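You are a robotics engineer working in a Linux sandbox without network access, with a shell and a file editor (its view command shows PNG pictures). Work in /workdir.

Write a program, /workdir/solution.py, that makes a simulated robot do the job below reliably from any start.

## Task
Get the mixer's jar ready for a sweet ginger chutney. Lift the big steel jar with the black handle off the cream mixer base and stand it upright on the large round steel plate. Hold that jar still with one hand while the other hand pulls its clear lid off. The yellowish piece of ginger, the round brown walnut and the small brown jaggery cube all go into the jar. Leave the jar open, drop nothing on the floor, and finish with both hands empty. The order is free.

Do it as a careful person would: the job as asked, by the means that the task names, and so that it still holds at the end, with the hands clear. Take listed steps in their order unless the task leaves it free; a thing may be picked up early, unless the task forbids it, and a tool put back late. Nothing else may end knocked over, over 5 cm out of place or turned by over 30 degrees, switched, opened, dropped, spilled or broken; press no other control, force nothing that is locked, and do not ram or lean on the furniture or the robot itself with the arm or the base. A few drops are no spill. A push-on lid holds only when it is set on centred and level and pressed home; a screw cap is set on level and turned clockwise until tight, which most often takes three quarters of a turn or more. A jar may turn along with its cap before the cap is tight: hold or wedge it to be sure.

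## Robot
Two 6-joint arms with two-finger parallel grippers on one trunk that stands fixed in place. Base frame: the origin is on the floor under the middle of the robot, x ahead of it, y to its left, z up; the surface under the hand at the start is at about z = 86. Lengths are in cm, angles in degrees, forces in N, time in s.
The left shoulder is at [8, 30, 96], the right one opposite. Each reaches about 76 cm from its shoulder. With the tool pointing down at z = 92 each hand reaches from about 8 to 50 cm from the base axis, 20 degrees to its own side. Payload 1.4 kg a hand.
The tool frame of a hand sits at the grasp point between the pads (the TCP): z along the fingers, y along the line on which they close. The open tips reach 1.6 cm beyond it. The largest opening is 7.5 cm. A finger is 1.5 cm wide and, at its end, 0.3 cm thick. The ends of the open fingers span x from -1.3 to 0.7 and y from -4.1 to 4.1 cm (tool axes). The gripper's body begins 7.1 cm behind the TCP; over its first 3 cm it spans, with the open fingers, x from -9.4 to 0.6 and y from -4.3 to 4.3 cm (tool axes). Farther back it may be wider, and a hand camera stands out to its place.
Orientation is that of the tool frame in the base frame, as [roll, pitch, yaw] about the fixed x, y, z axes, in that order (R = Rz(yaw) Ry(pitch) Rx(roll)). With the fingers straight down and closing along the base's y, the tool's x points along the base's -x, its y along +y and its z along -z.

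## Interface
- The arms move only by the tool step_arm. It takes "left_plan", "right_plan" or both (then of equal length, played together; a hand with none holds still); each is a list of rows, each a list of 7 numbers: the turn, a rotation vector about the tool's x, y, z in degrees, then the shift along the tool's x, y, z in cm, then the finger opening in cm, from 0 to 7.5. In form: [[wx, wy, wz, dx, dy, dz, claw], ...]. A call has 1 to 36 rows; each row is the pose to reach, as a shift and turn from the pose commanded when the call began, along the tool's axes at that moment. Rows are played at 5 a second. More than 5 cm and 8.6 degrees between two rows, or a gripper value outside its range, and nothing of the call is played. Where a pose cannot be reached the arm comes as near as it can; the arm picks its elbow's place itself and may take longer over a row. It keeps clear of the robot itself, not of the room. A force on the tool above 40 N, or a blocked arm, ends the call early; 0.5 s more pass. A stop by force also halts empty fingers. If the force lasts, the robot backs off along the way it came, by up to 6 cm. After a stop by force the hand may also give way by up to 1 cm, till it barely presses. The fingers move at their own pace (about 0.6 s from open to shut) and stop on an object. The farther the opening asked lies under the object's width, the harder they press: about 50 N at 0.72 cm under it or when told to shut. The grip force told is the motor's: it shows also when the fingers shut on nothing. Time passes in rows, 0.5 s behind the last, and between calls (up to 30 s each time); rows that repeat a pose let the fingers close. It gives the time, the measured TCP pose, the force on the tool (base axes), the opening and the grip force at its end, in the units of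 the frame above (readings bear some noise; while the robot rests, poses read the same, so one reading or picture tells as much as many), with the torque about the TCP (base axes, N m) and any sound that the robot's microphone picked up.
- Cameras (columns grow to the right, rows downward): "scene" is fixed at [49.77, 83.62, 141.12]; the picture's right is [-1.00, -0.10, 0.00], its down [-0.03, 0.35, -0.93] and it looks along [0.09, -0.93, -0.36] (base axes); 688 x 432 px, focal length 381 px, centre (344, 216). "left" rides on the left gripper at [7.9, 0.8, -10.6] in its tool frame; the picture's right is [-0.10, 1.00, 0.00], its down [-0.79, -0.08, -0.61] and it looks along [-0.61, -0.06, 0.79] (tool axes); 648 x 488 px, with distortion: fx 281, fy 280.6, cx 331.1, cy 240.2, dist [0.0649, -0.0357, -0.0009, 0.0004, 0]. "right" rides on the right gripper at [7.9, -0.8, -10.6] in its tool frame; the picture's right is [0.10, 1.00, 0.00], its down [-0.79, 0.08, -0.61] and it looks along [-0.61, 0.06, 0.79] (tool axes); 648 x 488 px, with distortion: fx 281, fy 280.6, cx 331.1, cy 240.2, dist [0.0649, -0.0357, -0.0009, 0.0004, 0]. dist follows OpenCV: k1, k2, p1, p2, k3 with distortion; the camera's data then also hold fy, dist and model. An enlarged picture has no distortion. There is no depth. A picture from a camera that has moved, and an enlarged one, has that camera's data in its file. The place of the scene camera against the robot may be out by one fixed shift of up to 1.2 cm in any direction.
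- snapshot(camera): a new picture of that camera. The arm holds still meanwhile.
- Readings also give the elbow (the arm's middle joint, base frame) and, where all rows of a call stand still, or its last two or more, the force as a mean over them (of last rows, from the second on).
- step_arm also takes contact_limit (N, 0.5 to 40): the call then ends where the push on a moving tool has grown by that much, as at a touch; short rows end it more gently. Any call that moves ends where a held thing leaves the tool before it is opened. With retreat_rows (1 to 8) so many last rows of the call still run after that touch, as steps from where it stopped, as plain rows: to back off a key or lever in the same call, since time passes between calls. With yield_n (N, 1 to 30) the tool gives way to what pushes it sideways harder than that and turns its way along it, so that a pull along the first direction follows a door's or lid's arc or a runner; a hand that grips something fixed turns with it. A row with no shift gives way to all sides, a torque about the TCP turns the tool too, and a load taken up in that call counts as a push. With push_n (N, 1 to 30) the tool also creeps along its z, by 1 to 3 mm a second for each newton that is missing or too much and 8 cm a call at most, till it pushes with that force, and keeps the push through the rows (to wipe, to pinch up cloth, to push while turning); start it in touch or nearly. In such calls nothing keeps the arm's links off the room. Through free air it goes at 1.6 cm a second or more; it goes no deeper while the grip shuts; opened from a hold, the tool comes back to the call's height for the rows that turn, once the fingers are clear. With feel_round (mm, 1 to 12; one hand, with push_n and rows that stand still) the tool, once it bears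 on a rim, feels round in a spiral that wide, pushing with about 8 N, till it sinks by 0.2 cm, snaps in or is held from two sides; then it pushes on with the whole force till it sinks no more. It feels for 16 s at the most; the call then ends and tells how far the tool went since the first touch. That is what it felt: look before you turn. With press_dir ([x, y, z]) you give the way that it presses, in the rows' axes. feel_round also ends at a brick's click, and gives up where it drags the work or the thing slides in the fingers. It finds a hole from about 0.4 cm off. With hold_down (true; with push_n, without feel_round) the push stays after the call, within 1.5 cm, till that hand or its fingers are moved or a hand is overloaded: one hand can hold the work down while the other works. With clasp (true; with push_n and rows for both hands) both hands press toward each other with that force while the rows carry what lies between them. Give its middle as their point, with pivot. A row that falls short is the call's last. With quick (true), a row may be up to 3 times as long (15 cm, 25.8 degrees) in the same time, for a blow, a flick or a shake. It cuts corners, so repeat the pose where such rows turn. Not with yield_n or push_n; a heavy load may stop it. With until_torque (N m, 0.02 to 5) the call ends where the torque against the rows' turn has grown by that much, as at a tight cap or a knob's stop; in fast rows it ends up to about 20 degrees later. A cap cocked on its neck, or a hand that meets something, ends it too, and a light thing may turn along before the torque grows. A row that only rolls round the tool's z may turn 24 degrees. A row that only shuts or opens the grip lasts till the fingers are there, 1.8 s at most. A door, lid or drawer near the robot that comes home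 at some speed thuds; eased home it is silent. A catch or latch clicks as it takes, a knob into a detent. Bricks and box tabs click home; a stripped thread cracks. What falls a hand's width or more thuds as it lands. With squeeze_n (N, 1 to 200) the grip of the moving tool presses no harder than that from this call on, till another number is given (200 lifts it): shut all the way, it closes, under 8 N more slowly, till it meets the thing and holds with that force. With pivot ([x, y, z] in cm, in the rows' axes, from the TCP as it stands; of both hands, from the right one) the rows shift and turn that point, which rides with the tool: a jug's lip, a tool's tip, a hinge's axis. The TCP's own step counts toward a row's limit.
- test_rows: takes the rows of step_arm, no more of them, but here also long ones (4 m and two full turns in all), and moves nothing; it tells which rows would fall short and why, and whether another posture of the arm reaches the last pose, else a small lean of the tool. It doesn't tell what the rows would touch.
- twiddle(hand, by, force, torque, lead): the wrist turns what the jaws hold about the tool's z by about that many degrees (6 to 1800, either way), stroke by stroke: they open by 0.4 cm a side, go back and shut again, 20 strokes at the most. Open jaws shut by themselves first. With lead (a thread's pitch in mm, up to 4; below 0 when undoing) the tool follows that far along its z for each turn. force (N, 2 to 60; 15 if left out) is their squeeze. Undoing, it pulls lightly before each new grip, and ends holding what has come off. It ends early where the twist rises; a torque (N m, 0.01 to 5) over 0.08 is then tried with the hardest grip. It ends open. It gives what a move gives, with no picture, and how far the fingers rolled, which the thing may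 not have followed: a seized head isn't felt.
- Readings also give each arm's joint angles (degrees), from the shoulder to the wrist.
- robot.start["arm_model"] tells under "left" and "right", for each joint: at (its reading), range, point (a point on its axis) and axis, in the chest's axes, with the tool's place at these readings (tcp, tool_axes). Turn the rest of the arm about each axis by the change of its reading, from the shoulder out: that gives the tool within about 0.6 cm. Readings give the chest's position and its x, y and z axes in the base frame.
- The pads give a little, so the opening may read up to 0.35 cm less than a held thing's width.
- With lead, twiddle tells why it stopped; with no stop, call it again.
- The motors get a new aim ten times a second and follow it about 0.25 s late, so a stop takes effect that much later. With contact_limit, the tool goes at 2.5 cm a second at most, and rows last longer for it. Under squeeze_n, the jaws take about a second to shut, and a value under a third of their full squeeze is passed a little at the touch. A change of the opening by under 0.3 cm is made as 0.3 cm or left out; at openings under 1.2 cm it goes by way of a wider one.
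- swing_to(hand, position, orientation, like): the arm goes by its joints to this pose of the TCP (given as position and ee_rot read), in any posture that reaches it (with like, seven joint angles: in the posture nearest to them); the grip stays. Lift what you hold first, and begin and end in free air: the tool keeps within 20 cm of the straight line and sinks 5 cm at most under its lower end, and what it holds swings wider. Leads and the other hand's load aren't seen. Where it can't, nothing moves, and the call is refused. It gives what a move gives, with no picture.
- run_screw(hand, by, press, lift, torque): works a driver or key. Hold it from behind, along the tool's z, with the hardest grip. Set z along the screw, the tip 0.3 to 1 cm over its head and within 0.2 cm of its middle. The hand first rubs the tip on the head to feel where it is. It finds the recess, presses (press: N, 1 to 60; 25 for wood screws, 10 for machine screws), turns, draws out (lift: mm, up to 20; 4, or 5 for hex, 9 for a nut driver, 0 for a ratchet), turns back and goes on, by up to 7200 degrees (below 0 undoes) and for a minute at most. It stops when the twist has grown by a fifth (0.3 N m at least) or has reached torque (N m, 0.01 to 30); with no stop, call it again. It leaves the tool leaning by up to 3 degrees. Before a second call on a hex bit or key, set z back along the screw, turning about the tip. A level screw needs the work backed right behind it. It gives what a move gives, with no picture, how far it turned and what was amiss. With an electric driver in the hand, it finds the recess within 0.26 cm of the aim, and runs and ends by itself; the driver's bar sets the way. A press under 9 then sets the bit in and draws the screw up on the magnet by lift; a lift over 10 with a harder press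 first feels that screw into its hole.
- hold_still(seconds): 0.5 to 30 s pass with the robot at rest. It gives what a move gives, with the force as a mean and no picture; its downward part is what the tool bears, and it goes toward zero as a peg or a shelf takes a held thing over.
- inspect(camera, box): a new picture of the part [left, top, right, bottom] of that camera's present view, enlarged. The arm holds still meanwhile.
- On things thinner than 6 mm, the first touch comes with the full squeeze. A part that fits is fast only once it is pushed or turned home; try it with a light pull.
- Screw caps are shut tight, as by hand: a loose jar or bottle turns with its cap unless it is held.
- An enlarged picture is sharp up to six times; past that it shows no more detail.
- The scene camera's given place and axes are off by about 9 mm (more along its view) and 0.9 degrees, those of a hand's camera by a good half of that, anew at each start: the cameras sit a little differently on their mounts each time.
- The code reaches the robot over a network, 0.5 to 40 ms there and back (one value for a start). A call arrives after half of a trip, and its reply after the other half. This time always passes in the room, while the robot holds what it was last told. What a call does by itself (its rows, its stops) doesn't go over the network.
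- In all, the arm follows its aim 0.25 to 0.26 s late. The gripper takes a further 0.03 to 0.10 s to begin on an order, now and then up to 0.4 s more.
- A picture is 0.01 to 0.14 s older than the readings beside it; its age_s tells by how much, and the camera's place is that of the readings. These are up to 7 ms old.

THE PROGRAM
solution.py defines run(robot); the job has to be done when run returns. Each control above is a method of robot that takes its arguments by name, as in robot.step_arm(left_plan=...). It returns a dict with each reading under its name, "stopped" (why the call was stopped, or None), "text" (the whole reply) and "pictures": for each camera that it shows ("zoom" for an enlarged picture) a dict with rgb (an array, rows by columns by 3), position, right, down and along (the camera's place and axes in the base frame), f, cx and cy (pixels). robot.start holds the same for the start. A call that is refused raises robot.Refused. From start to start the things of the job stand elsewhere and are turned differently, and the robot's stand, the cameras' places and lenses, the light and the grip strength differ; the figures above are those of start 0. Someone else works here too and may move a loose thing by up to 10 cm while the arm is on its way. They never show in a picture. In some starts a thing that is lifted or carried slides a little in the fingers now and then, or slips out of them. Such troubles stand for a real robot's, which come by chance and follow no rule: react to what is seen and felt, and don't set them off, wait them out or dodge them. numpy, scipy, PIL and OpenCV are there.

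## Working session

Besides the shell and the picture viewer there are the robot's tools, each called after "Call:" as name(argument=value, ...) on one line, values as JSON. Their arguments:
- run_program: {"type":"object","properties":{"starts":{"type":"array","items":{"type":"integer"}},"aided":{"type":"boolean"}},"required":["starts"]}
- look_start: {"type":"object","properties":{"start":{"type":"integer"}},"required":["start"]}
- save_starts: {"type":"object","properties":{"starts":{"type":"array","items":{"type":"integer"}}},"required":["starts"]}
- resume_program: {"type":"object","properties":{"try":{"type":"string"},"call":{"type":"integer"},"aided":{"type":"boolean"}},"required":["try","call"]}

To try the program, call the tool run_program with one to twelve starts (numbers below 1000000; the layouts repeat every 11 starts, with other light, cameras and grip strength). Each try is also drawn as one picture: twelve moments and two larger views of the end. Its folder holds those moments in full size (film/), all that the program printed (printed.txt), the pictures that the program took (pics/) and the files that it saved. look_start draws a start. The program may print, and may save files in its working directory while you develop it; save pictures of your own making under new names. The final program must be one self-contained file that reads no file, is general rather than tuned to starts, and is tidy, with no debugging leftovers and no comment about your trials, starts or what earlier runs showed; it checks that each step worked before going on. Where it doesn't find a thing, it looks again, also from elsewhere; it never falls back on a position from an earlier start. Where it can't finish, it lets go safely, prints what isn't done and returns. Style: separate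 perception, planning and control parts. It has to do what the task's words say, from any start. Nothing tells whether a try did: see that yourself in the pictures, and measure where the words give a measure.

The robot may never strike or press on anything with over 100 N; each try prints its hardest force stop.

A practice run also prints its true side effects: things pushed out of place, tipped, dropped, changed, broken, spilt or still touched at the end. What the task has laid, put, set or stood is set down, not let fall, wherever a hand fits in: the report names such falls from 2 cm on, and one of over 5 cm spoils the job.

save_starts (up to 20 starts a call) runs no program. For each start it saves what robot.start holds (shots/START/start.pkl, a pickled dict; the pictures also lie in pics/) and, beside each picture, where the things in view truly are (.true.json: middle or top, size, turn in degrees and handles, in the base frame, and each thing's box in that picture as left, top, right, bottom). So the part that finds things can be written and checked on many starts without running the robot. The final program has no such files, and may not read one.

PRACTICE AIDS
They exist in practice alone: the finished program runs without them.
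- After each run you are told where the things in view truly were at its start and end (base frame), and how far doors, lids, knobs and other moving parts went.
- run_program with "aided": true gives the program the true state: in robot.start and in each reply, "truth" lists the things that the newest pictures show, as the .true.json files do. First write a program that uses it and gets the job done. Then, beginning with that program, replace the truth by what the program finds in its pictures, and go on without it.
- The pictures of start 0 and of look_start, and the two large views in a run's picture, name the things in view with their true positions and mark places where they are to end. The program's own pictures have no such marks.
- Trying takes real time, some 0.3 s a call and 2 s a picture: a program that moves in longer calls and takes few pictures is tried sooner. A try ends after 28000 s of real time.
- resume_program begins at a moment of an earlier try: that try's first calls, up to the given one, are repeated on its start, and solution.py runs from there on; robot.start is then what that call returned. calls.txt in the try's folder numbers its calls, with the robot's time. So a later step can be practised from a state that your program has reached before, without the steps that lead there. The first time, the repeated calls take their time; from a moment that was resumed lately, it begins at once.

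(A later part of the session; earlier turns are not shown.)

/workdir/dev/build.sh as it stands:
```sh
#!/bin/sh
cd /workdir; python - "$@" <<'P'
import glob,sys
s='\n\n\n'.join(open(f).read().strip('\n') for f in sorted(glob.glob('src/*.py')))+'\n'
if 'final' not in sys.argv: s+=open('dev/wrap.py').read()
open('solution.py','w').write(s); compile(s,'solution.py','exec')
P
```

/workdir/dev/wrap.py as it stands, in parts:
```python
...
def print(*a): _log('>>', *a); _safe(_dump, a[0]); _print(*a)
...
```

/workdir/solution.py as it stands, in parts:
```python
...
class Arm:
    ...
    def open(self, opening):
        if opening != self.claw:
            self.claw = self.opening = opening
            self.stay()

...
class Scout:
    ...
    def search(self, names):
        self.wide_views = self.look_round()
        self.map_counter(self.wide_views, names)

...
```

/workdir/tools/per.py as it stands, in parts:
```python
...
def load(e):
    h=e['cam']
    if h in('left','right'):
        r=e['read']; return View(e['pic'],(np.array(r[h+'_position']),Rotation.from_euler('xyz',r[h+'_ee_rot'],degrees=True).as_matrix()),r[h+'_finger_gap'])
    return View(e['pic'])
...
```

Call:
resume_program(try="054_start5505", call=266)

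```text
start 5505: the program ran to its end; ended at 597 s after 2 calls; force stops 0; side effects: none; picture: runs/062_start5505/film.png
truly, at the start (base frame, cm): big mixer jar middle [72.2, -26.9, 108.5], turned 124.0 degrees; steel plate middle [62.6, -2.7, 86.8], turned -176.0 degrees; ginger middle [72.7, 16.8, 87.1], turned -17.0 degrees; walnut middle [66.8, 26.2, 87.5], turned -106.0 degrees; jaggery cube middle [59.0, 14.8, 87.1], turned -49.0 degrees; mixer grinder middle [73.8, -28.8, 94.2], turned 124.0 degrees; spice top drawer middle [70.2, -42.7, 66.4], slid to 0.0 (shut 0.0, open 40.0); steel tumbler middle [80.4, 27.7, 90.3], turned -176.0 degrees; plate top drawer middle [65.3, 13.1, 63.1], slid to 0.0 (shut 0.0, open 40.0); mixer grinder cord middle [82.3, -28.5, 86.9]; mixer speed knob middle [83.2, -22.4, 91.9], turned to -60.0 degrees (shut -60.0, open 60.0); big mixer jar lid middle [73.6, -28.9, 118.0], turned 124.0 degrees
truly, at the end (base frame, cm): big mixer jar middle [62.9, 0.1, 93.9], turned 95.0 degrees; steel plate middle [62.6, -2.7, 86.8], turned -176.0 degrees; ginger middle [60.4, -3.7, 90.3], turned -63.0 degrees; walnut middle [64.0, -5.8, 90.5], turned 78.0 degrees; jaggery cube middle [66.2, -2.9, 90.3], turned -42.0 degrees; steel tumbler middle [80.4, 27.7, 90.3], turned -176.0 degrees; mixer speed knob middle [83.2, -22.4, 91.9], turned to -60.0 degrees (shut -60.0, open 60.0); mixer grinder middle [73.8, -28.8, 94.2], turned 124.0 degrees; puri press lid middle [96.7, 17.5, 100.7], turned to 105.0 degrees (shut 0.0, open 105.0); puri press middle [97.6, 4.9, 87.8], turned -86.0 degrees; lime middle [75.9, 39.9, 87.8], turned -53.0 degrees; mixer grinder cord middle [82.3, -28.5, 86.9]; plate top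 drawer middle [65.3, 13.1, 63.1], slid to 0.0 (shut 0.0, open 40.0)
truly, parts that move: spice top drawer slides from 0 (shut) to 400 (open) mm: 0 at the start, 0 to 0 on the way, 0 at the end; plate top drawer slides from 0 (shut) to 400 (open) mm: 0 at the start, 0 to 0 on the way, 0 at the end; mixer speed knob turns from -60 (shut) to 60 (open) degrees: -60 at the start, -60 to -60 on the way, -60 at the end; cutlery top drawer slides from 0 (shut) to 400 (open) mm: 0 at the start, 0 to 0 on the way, 0 at the end; puri press lid turns from 0 (shut) to 105 (open) degrees: 105 at the start, 105 to 105 on the way, 105 at the end; spice third drawer slides from 0 (shut) to 400 (open) mm: 0 at the start, 0 to 0 on the way, 0 at the end; lime press plunger slides from 0 (shut) to 78 (open) mm: -0 at the start, -0 to -0 on the way, -0 at the end
jar axis [63.1 -2.3 91. ] camera [ 60.73  -4.02 117.19]
```

Call:
resume_program(try="055_start6601", call=255)

```text
start 6601: the program ran to its end; ended at 571 s after 2 calls; force stops 0; side effects: none; picture: runs/063_start6601/film.png
truly, at the start (base frame, cm): big mixer jar middle [66.8, -16.5, 108.5], turned 119.0 degrees; steel plate middle [59.4, 8.4, 86.8], turned 179.0 degrees; ginger middle [56.3, 38.7, 87.1], turned 136.0 degrees; walnut middle [58.2, 30.4, 87.5], turned -26.0 degrees; jaggery cube middle [65.3, 25.1, 87.1], turned -128.0 degrees; mixer grinder middle [68.2, -18.6, 94.2], turned 119.0 degrees; spice top drawer middle [63.5, -32.2, 66.4], slid to 0.0 (shut 0.0, open 40.0); plate top drawer middle [63.4, 23.8, 63.1], slid to 0.0 (shut 0.0, open 40.0); mixer grinder cord middle [76.8, -19.0, 86.9]; steel tumbler middle [79.7, 37.1, 90.3], turned 179.0 degrees; lime middle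 [76.4, 49.7, 87.8], turned -58.0 degrees; big mixer jar lid middle [68.0, -18.7, 118.0], turned 119.0 degrees; mixer speed knob middle [78.1, -13.1, 91.9], turned to -60.0 degrees (shut -60.0, open 60.0); lime middle [76.0, 55.2, 88.0], turned -46.0 degrees
truly, at the end (base frame, cm): big mixer jar middle [58.6, 11.6, 93.9], turned 105.0 degrees; steel plate middle [59.4, 8.4, 86.8], turned 179.0 degrees; ginger middle [60.2, 9.6, 90.3], turned 164.0 degrees; walnut middle [61.5, 6.3, 90.6], turned -9.0 degrees; jaggery cube middle [59.0, 12.8, 90.2], turned 152.0 degrees; mixer grinder middle [68.2, -18.6, 94.2], turned 119.0 degrees; mixer speed knob middle [78.1, -13.1, 91.9], turned to -60.0 degrees (shut -60.0, open 60.0); mixer grinder cord middle [76.8, -19.0, 86.9]; mixer grinder plug middle [93.1, -12.8, 88.1], turned -177.0 degrees; puri press middle [94.9, 12.8, 87.8], turned -91.0 degrees; big mixer jar lid middle [59.8, -42.5, 88.0], turned 56.0 degrees; puri press lid middle [95.1, 25.5, 100.7], turned to 105.0 degrees (shut 0.0, open 105.0); steel tumbler middle [79.7, 37.1, 90.3], turned 179.0 degrees
truly, parts that move: spice top drawer slides from 0 (shut) to 400 (open) mm: 0 at the start, 0 to 0 on the way, 0 at the end; plate top drawer slides from 0 (shut) to 400 (open) mm: 0 at the start, 0 to 0 on the way, 0 at the end; mixer speed knob turns from -60 (shut) to 60 (open) degrees: -60 at the start, -60 to -60 on the way, -60 at the end; puri press lid turns from 0 (shut) to 105 (open) degrees: 105 at the start, 105 to 105 on the way, 105 at the end; lime press plunger slides from 0 (shut) to 78 (open) mm: -0 at the start, -0 to -0 on the way, -0 at the end
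jar axis [59.2  9.3 91. ] camera [ 59.39   8.86 119.33]
```

Call:
resume_program(try="055_start7702", call=250)

```text
start 7702: the program ran to its end; ended at 573 s after 2 calls; force stops 0; side effects: none; picture: runs/064_start7702/film.png
truly, at the start (base frame, cm): big mixer jar middle [67.2, -10.6, 108.5], turned 125.0 degrees; steel plate middle [57.4, 13.4, 86.8], turned -175.0 degrees; ginger middle [62.5, 50.3, 87.1], turned 170.0 degrees; walnut middle [48.5, 48.3, 87.5], turned -96.0 degrees; jaggery cube middle [47.9, 39.2, 87.1], turned -59.0 degrees; plate top drawer middle [59.9, 29.2, 63.1], slid to 0.0 (shut 0.0, open 40.0); spice top drawer middle [65.5, -26.5, 66.4], slid to 0.0 (shut 0.0, open 40.0); mixer grinder middle [68.8, -12.6, 94.2], turned 125.0 degrees; steel tumbler middle [74.8, 44.0, 90.3], turned -175.0 degrees; lime middle [70.3, 56.2, 87.8], turned -52.0 degrees; mixer grinder cord middle [77.4, -12.1, 86.9]; lime middle [69.3, 61.6, 88.0], turned -40.0 degrees; big mixer jar lid middle [68.7, -12.7, 118.0], turned 125.0 degrees
truly, at the end (base frame, cm): big mixer jar middle [54.7, 14.3, 93.9], turned 171.0 degrees; steel plate middle [57.4, 13.4, 86.8], turned -175.0 degrees; ginger middle [60.4, 15.2, 90.4], turned 114.0 degrees; walnut middle [56.4, 13.4, 90.6], turned -93.0 degrees; jaggery cube middle [53.6, 13.1, 90.2], turned -83.0 degrees; mixer grinder middle [68.8, -12.6, 94.2], turned 125.0 degrees; mixer speed knob middle [78.2, -6.1, 91.9], turned to -60.0 degrees (shut -60.0, open 60.0); mixer grinder cord middle [77.4, -12.1, 86.9]; mixer grinder plug middle [93.0, -4.4, 88.1], turned -172.0 degrees; big mixer jar lid middle [61.4, -36.9, 88.0], turned 106.0 degrees; puri press middle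 [92.3, 21.3, 87.8], turned -85.0 degrees; puri press lid middle [91.2, 34.0, 100.7], turned to 105.0 degrees (shut 0.0, open 105.0)
truly, parts that move: plate top drawer slides from 0 (shut) to 400 (open) mm: 0 at the start, 0 to 0 on the way, 0 at the end; spice top drawer slides from 0 (shut) to 400 (open) mm: 0 at the start, 0 to 0 on the way, 0 at the end; mixer speed knob turns from -60 (shut) to 60 (open) degrees: -60 at the start, -60 to -60 on the way, -60 at the end; lime press plunger slides from 0 (shut) to 78 (open) mm: -0 at the start, -0 to -0 on the way, -0 at the end; puri press lid turns from 0 (shut) to 105 (open) degrees: 105 at the start, 105 to 105 on the way, 105 at the end; spice third drawer slides from 0 (shut) to 400 (open) mm: 0 at the start, 0 to 0 on the way, 0 at the end; cutlery top drawer slides from 0 (shut) to 400 (open) mm: 0 at the start, 0 to 0 on the way, 0 at the end
jar axis [57.1 13.9 91. ] camera [ 57.38  13.4  118.8 ]
```

Call:
resume_program(try="055_start8807", call=257)

```text
start 8807: the program ran to its end; ended at 567 s after 2 calls; force stops 0; side effects: none; picture: runs/065_start8807/film.png
truly, at the start (base frame, cm): big mixer jar middle [67.7, -20.9, 108.5], turned 122.0 degrees; steel plate middle [59.3, 3.6, 86.8], turned -178.0 degrees; ginger middle [62.8, 36.6, 87.1], turned 121.0 degrees; walnut middle [55.4, 25.0, 87.5], turned -11.0 degrees; jaggery cube middle [62.4, 29.6, 87.1], turned 147.0 degrees; mixer grinder middle [69.2, -23.0, 94.2], turned 122.0 degrees; spice top drawer middle [65.0, -36.7, 66.4], slid to 0.0 (shut 0.0, open 40.0); plate top drawer middle [62.7, 19.2, 63.1], slid to 0.0 (shut 0.0, open 40.0); lime middle [74.6, 45.6, 87.8], turned -55.0 degrees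; mixer grinder cord middle [77.8, -23.0, 86.9]; steel tumbler middle [78.5, 33.2, 90.3], turned -178.0 degrees; lime middle [74.0, 51.1, 88.0], turned -43.0 degrees; mixer speed knob middle [78.9, -17.0, 91.9], turned to -60.0 degrees (shut -60.0, open 60.0); big mixer jar lid middle [69.0, -23.1, 118.0], turned 122.0 degrees
truly, at the end (base frame, cm): big mixer jar middle [57.8, 6.5, 93.9], turned 123.0 degrees; steel plate middle [59.3, 3.6, 86.8], turned -178.0 degrees; ginger middle [59.1, 3.7, 90.7], turned 109.0 degrees; walnut middle [62.6, 3.0, 90.5], turned -60.0 degrees; jaggery cube middle [56.6, 2.1, 90.3], turned 51.0 degrees; mixer speed knob middle [78.9, -17.0, 91.9], turned to -60.0 degrees (shut -60.0, open 60.0); steel tumbler middle [78.5, 33.2, 90.3], turned -178.0 degrees; puri press lid middle [94.3, 22.2, 100.7], turned to 105.0 degrees (shut 0.0, open 105.0); mixer grinder middle [69.2, -23.0, 94.2], turned 122.0 degrees; puri press middle [94.6, 9.5, 87.8], turned -88.0 degrees; mixer grinder cord middle [77.8, -23.0, 86.9]; mixer grinder plug middle [93.8, -16.2, 88.1], turned -175.0 degrees; lime middle [74.6, 45.6, 87.8], turned -55.0 degrees; big mixer jar lid middle [60.6, -45.9, 88.0], turned 42.0 degrees; plate top drawer middle [62.7, 19.2, 63.1], slid to 0.0 (shut 0.0, open 40.0)
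truly, parts that move: spice top drawer slides from 0 (shut) to 400 (open) mm: 0 at the start, 0 to 0 on the way, 0 at the end; plate top drawer slides from 0 (shut) to 400 (open) mm: 0 at the start, 0 to 0 on the way, 0 at the end; mixer speed knob turns from -60 (shut) to 60 (open) degrees: -60 at the start, -60 to -60 on the way, -60 at the end; puri press lid turns from 0 (shut) to 105 (open) degrees: 105 at the start, 105 to 105 on the way, 105 at the end; spice third drawer slides from 0 (shut) to 400 (open) mm: 0 at the start, 0 to 0 on the way, 0 at the end; lime press plunger slides from 0 (shut) to 78 (open) mm: -0 at the start, -0 to -0 on the way, -0 at the end; cutlery top drawer slides from 0 (shut) to 400 (open) mm: 0 at the start, 0 to 0 on the way, 0 at the end
jar axis [59.1  4.5 91. ] camera [ 57.42   4.52 117.38]
```

Call:
resume_program(try="055_start9908", call=255)

```text
start 9908: the program ran to its end; ended at 580 s after 2 calls; force stops 0; side effects: none; picture: runs/066_start9908/film.png
truly, at the start (base frame, cm): big mixer jar middle [66.2, -30.1, 108.5], turned 113.0 degrees; steel plate middle [67.3, -3.5, 86.8], turned -97.0 degrees; ginger middle [64.4, 18.3, 87.1], turned -21.0 degrees; walnut middle [60.1, 28.8, 87.5], turned -75.0 degrees; jaggery cube middle [54.5, 14.7, 87.1], turned 130.0 degrees; mixer grinder middle [67.4, -32.3, 94.2], turned 113.0 degrees; spice top drawer middle [61.3, -45.3, 66.4], slid to 0.0 (shut 0.0, open 40.0); mixer grinder cord middle [75.9, -33.6, 86.9]; mixer speed knob middle [77.9, -27.8, 91.9], turned to -60.0 degrees (shut -60.0, open 60.0); big mixer jar lid middle [67.2, -32.4, 118.0], turned 113.0 degrees; plate top drawer middle [67.2, 10.4, 63.1], slid to 0.0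 (shut 0.0, open 40.0); lime middle [82.8, 34.7, 87.8], turned -64.0 degrees; lime middle [83.0, 40.2, 88.0], turned -52.0 degrees
truly, at the end (base frame, cm): big mixer jar middle [67.4, 0.6, 93.9], turned 104.0 degrees; steel plate middle [67.3, -3.5, 86.8], turned -97.0 degrees; ginger middle [68.1, -1.0, 90.4], turned -5.0 degrees; walnut middle [70.8, -3.9, 90.5], turned 14.0 degrees; jaggery cube middle [64.3, -2.4, 90.2], turned 68.0 degrees; mixer speed knob middle [77.9, -27.8, 91.9], turned to -60.0 degrees (shut -60.0, open 60.0); mixer grinder middle [67.4, -32.3, 94.2], turned 113.0 degrees; mixer grinder cord middle [75.9, -33.6, 86.9]; puri press middle [97.3, -3.9, 87.8], turned -97.0 degrees; mixer grinder plug middle [92.8, -29.2, 88.1], turned 177.0 degrees; puri press lid middle [98.8, 8.7, 100.7], turned to 105.0 degrees (shut 0.0, open 105.0); steel tumbler middle [84.8, 21.9, 90.3], turned 173.0 degrees; tall steel tumbler middle [107.3, -17.1, 91.5], turned 173.0 degrees
truly, parts that move: spice top drawer slides from 0 (shut) to 400 (open) mm: 0 at the start, 0 to 0 on the way, 0 at the end; mixer speed knob turns from -60 (shut) to 60 (open) degrees: -60 at the start, -60 to -60 on the way, -60 at the end; plate top drawer slides from 0 (shut) to 400 (open) mm: 0 at the start, 0 to 0 on the way, 0 at the end; puri press lid turns from 0 (shut) to 105 (open) degrees: 105 at the start, 105 to 105 on the way, 105 at the end; cutlery top drawer slides from 0 (shut) to 400 (open) mm: 0 at the start, 0 to 0 on the way, 0 at the end
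jar axis [67.5 -2.6 91. ] camera [ 61.17  -4.06 116.76]
```

Call:
resume_program(try="055_start11009", call=303)

```text
start 11009: the program ran to its end; ended at 669 s after 2 calls; force stops 0; side effects: none; picture: runs/067_start11009/film.png
truly, at the start (base frame, cm): big mixer jar middle [66.6, -18.4, 108.5], turned 119.0 degrees; steel plate middle [59.5, 7.5, 86.8], turned 2.0 degrees; ginger middle [70.3, 35.3, 87.1], turned -151.0 degrees; walnut middle [56.4, 26.0, 87.5], turned -87.0 degrees; jaggery cube middle [63.2, 34.1, 87.1], turned 62.0 degrees; mixer grinder middle [68.0, -20.5, 94.2], turned 119.0 degrees; spice top drawer middle [63.1, -34.0, 66.4], slid to 0.0 (shut 0.0, open 40.0); plate top drawer middle [63.6, 22.0, 63.1], slid to 0.0 (shut 0.0, open 40.0); mixer grinder cord middle [76.5, -20.9, 86.9]; steel tumbler middle [80.0, 35.2, 90.3], turned 179.0 degrees; lime middle [76.8, 47.7, 87.8], turned -58.0 degrees; big mixer jar lid middle [67.8, -20.6, 118.0], turned 119.0 degrees; lime middle [76.4, 53.3, 88.0], turned -46.0 degrees
truly, at the end (base frame, cm): big mixer jar middle [59.0, 10.6, 93.9], turned 106.0 degrees; steel plate middle [59.5, 7.5, 86.8], turned 2.0 degrees; ginger middle [60.5, 10.3, 90.5], turned -146.0 degrees; walnut middle [61.9, 5.3, 90.5], turned -5.0 degrees; jaggery cube middle [58.4, 11.8, 90.2], turned 5.0 degrees; steel tumbler middle [80.0, 35.2, 90.3], turned 179.0 degrees; puri press lid middle [95.3, 23.4, 100.7], turned to 105.0 degrees (shut 0.0, open 105.0); puri press middle [95.0, 10.7, 87.8], turned -91.0 degrees; mixer grinder middle [68.0, -20.5, 94.2], turned 119.0 degrees; mixer grinder cord middle [76.5, -20.9, 86.9]; lime middle [76.8, 47.7, 87.8], turned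 -58.0 degrees; big mixer jar lid middle [58.3, -43.1, 88.0], turned 57.0 degrees; plate top drawer middle [63.6, 22.0, 63.1], slid to 0.0 (shut 0.0, open 40.0); lime press plunger middle [101.2, 38.7, 110.8], slid to -0.0 (shut 0.0, open 7.8)
truly, parts that move: spice top drawer slides from 0 (shut) to 400 (open) mm: 0 at the start, 0 to 0 on the way, 0 at the end; plate top drawer slides from 0 (shut) to 400 (open) mm: 0 at the start, 0 to 0 on the way, 0 at the end; puri press lid turns from 0 (shut) to 105 (open) degrees: 105 at the start, 105 to 105 on the way, 105 at the end; spice third drawer slides from 0 (shut) to 400 (open) mm: 0 at the start, 0 to 0 on the way, 0 at the end; lime press plunger slides from 0 (shut) to 78 (open) mm: -0 at the start, -0 to -0 on the way, -0 at the end
jar axis [59.6  8.3 91. ] camera [ 59.     8.22 118.72]
```

Call:
resume_program(try="057_start12109", call=257)

```text
start 12109: the program ran to its end; ended at 575 s after 2 calls; force stops 0; side effects: none; picture: runs/068_start12109/film.png
truly, at the start (base frame, cm): big mixer jar middle [66.6, -18.4, 108.5], turned 119.0 degrees; steel plate middle [59.5, 7.5, 86.8], turned 2.0 degrees; ginger middle [70.3, 35.3, 87.1], turned -151.0 degrees; walnut middle [56.4, 26.0, 87.5], turned -87.0 degrees; jaggery cube middle [63.2, 34.1, 87.1], turned 62.0 degrees; mixer grinder middle [68.0, -20.5, 94.2], turned 119.0 degrees; spice top drawer middle [63.1, -34.0, 66.4], slid to 0.0 (shut 0.0, open 40.0); plate top drawer middle [63.6, 22.0, 63.1], slid to 0.0 (shut 0.0, open 40.0); mixer grinder cord middle [76.5, -20.9, 86.9]; steel tumbler middle [80.0, 35.2, 90.3], turned 179.0 degrees; mixer speed knob middle [78.0, -15.0, 91.9], turned to -60.0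 degrees (shut -60.0, open 60.0); lime middle [76.8, 47.7, 87.8], turned -58.0 degrees; big mixer jar lid middle [67.8, -20.6, 118.0], turned 119.0 degrees; lime middle [76.4, 53.3, 88.0], turned -46.0 degrees
truly, at the end (base frame, cm): big mixer jar middle [58.8, 10.8, 93.9], turned 105.0 degrees; steel plate middle [59.5, 7.5, 86.8], turned 2.0 degrees; ginger middle [59.7, 9.6, 90.4], turned 124.0 degrees; walnut middle [61.0, 5.3, 90.5], turned 3.0 degrees; jaggery cube middle [62.6, 10.7, 90.2], turned -119.0 degrees; mixer grinder middle [68.0, -20.5, 94.2], turned 119.0 degrees; mixer speed knob middle [78.0, -15.0, 91.9], turned to -60.0 degrees (shut -60.0, open 60.0); mixer grinder cord middle [76.5, -20.9, 86.9]; mixer grinder plug middle [92.9, -14.9, 88.1], turned -178.0 degrees; puri press middle [95.0, 10.7, 87.8], turned -91.0 degrees; puri press lid middle [95.3, 23.4, 100.7], turned to 105.0 degrees (shut 0.0, open 105.0); steel tumbler middle [80.0, 35.2, 90.3], turned 179.0 degrees; big mixer jar lid middle [58.6, -43.1, 88.0], turned 56.0 degrees
truly, parts that move: spice top drawer slides from 0 (shut) to 400 (open) mm: 0 at the start, 0 to 0 on the way, 0 at the end; plate top drawer slides from 0 (shut) to 400 (open) mm: 0 at the start, 0 to 0 on the way, 0 at the end; mixer speed knob turns from -60 (shut) to 60 (open) degrees: -60 at the start, -60 to -60 on the way, -60 at the end; puri press lid turns from 0 (shut) to 105 (open) degrees: 105 at the start, 105 to 105 on the way, 105 at the end; lime press plunger slides from 0 (shut) to 78 (open) mm: -0 at the start, -0 to -0 on the way, -0 at the end
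jar axis [59.4  8.5 91. ] camera [ 59.78   7.9  118.59]
```

```bash
cd /workdir; dev/build.sh final; md5sum solution.py runs/057_start12109/solution.py; python - <<'P'
import glob,json,cv2,numpy as np,re
ims=[]
for d in sorted(glob.glob('/workdir/runs/0*')):
    if int(d.split('/')[-1][:3])<58: continue
    f=sorted(glob.glob(d+'/pics/*.png'))[-1]; c=json.load(open(f[:-4]+'.json'))
    ax=np.array(re.search(r'jar axis \[(.*?)\]',open(d+'/printed.txt').read()).group(1).split(),float)
    v=ax-c['position']; z=v@c['along']; u=c['cx']+c['f']*(v@c['right'])/z; w=c['cy']+c['f']*(v@c['down'])/z
    im=cv2.resize(cv2.getRectSubPix(cv2.imread(f),(220,220),(u,w)),(250,250)); cv2.putText(im,d.split('_')[-1],(5,22),0,.7,(0,255,255),2); ims.append(im)
ims.append(cv2.resize(cv2.imread('/workdir/runs/057_start12109/film.png')[600:,120:520],(250,250),interpolation=cv2.INTER_AREA))
ims+=[0*ims[0]]*(12-len(ims))
cv2.imwrite('/workdir/v/a.png',np.vstack([np.hstack(ims[:6]),np.hstack(ims[6:12])]))
P
```

```text
69bb84d7dfbc685379dbe34d627cf9d8  solution.py
69bb84d7dfbc685379dbe34d627cf9d8  runs/057_start12109/solution.py
```

View /workdir/v/a.png

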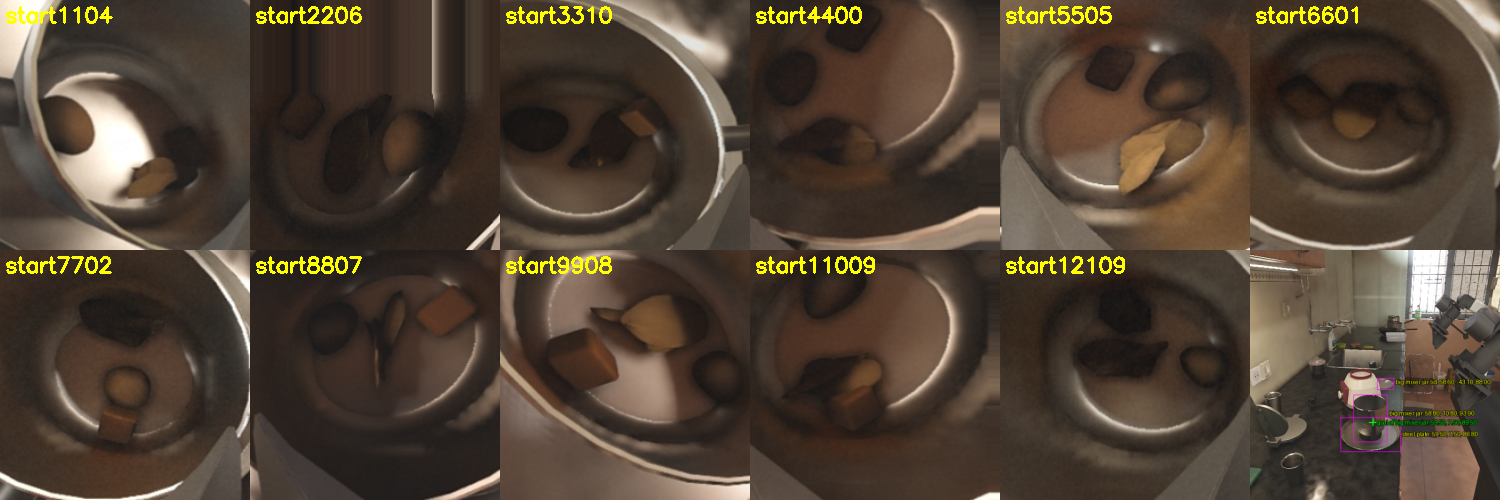

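```bash
cd /workdir; md5sum solution.py runs/040_start67/solution.py runs/057_start12109/solution.py; python -c "import solution; print(callable(solution.run))"; tail -3 solution.py
```

```text
69bb84d7dfbc685379dbe34d627cf9d8  solution.py
69bb84d7dfbc685379dbe34d627cf9d8  runs/040_start67/solution.py
69bb84d7dfbc685379dbe34d627cf9d8  runs/057_start12109/solution.py
True

def run(robot):
    Job(robot).run()
```

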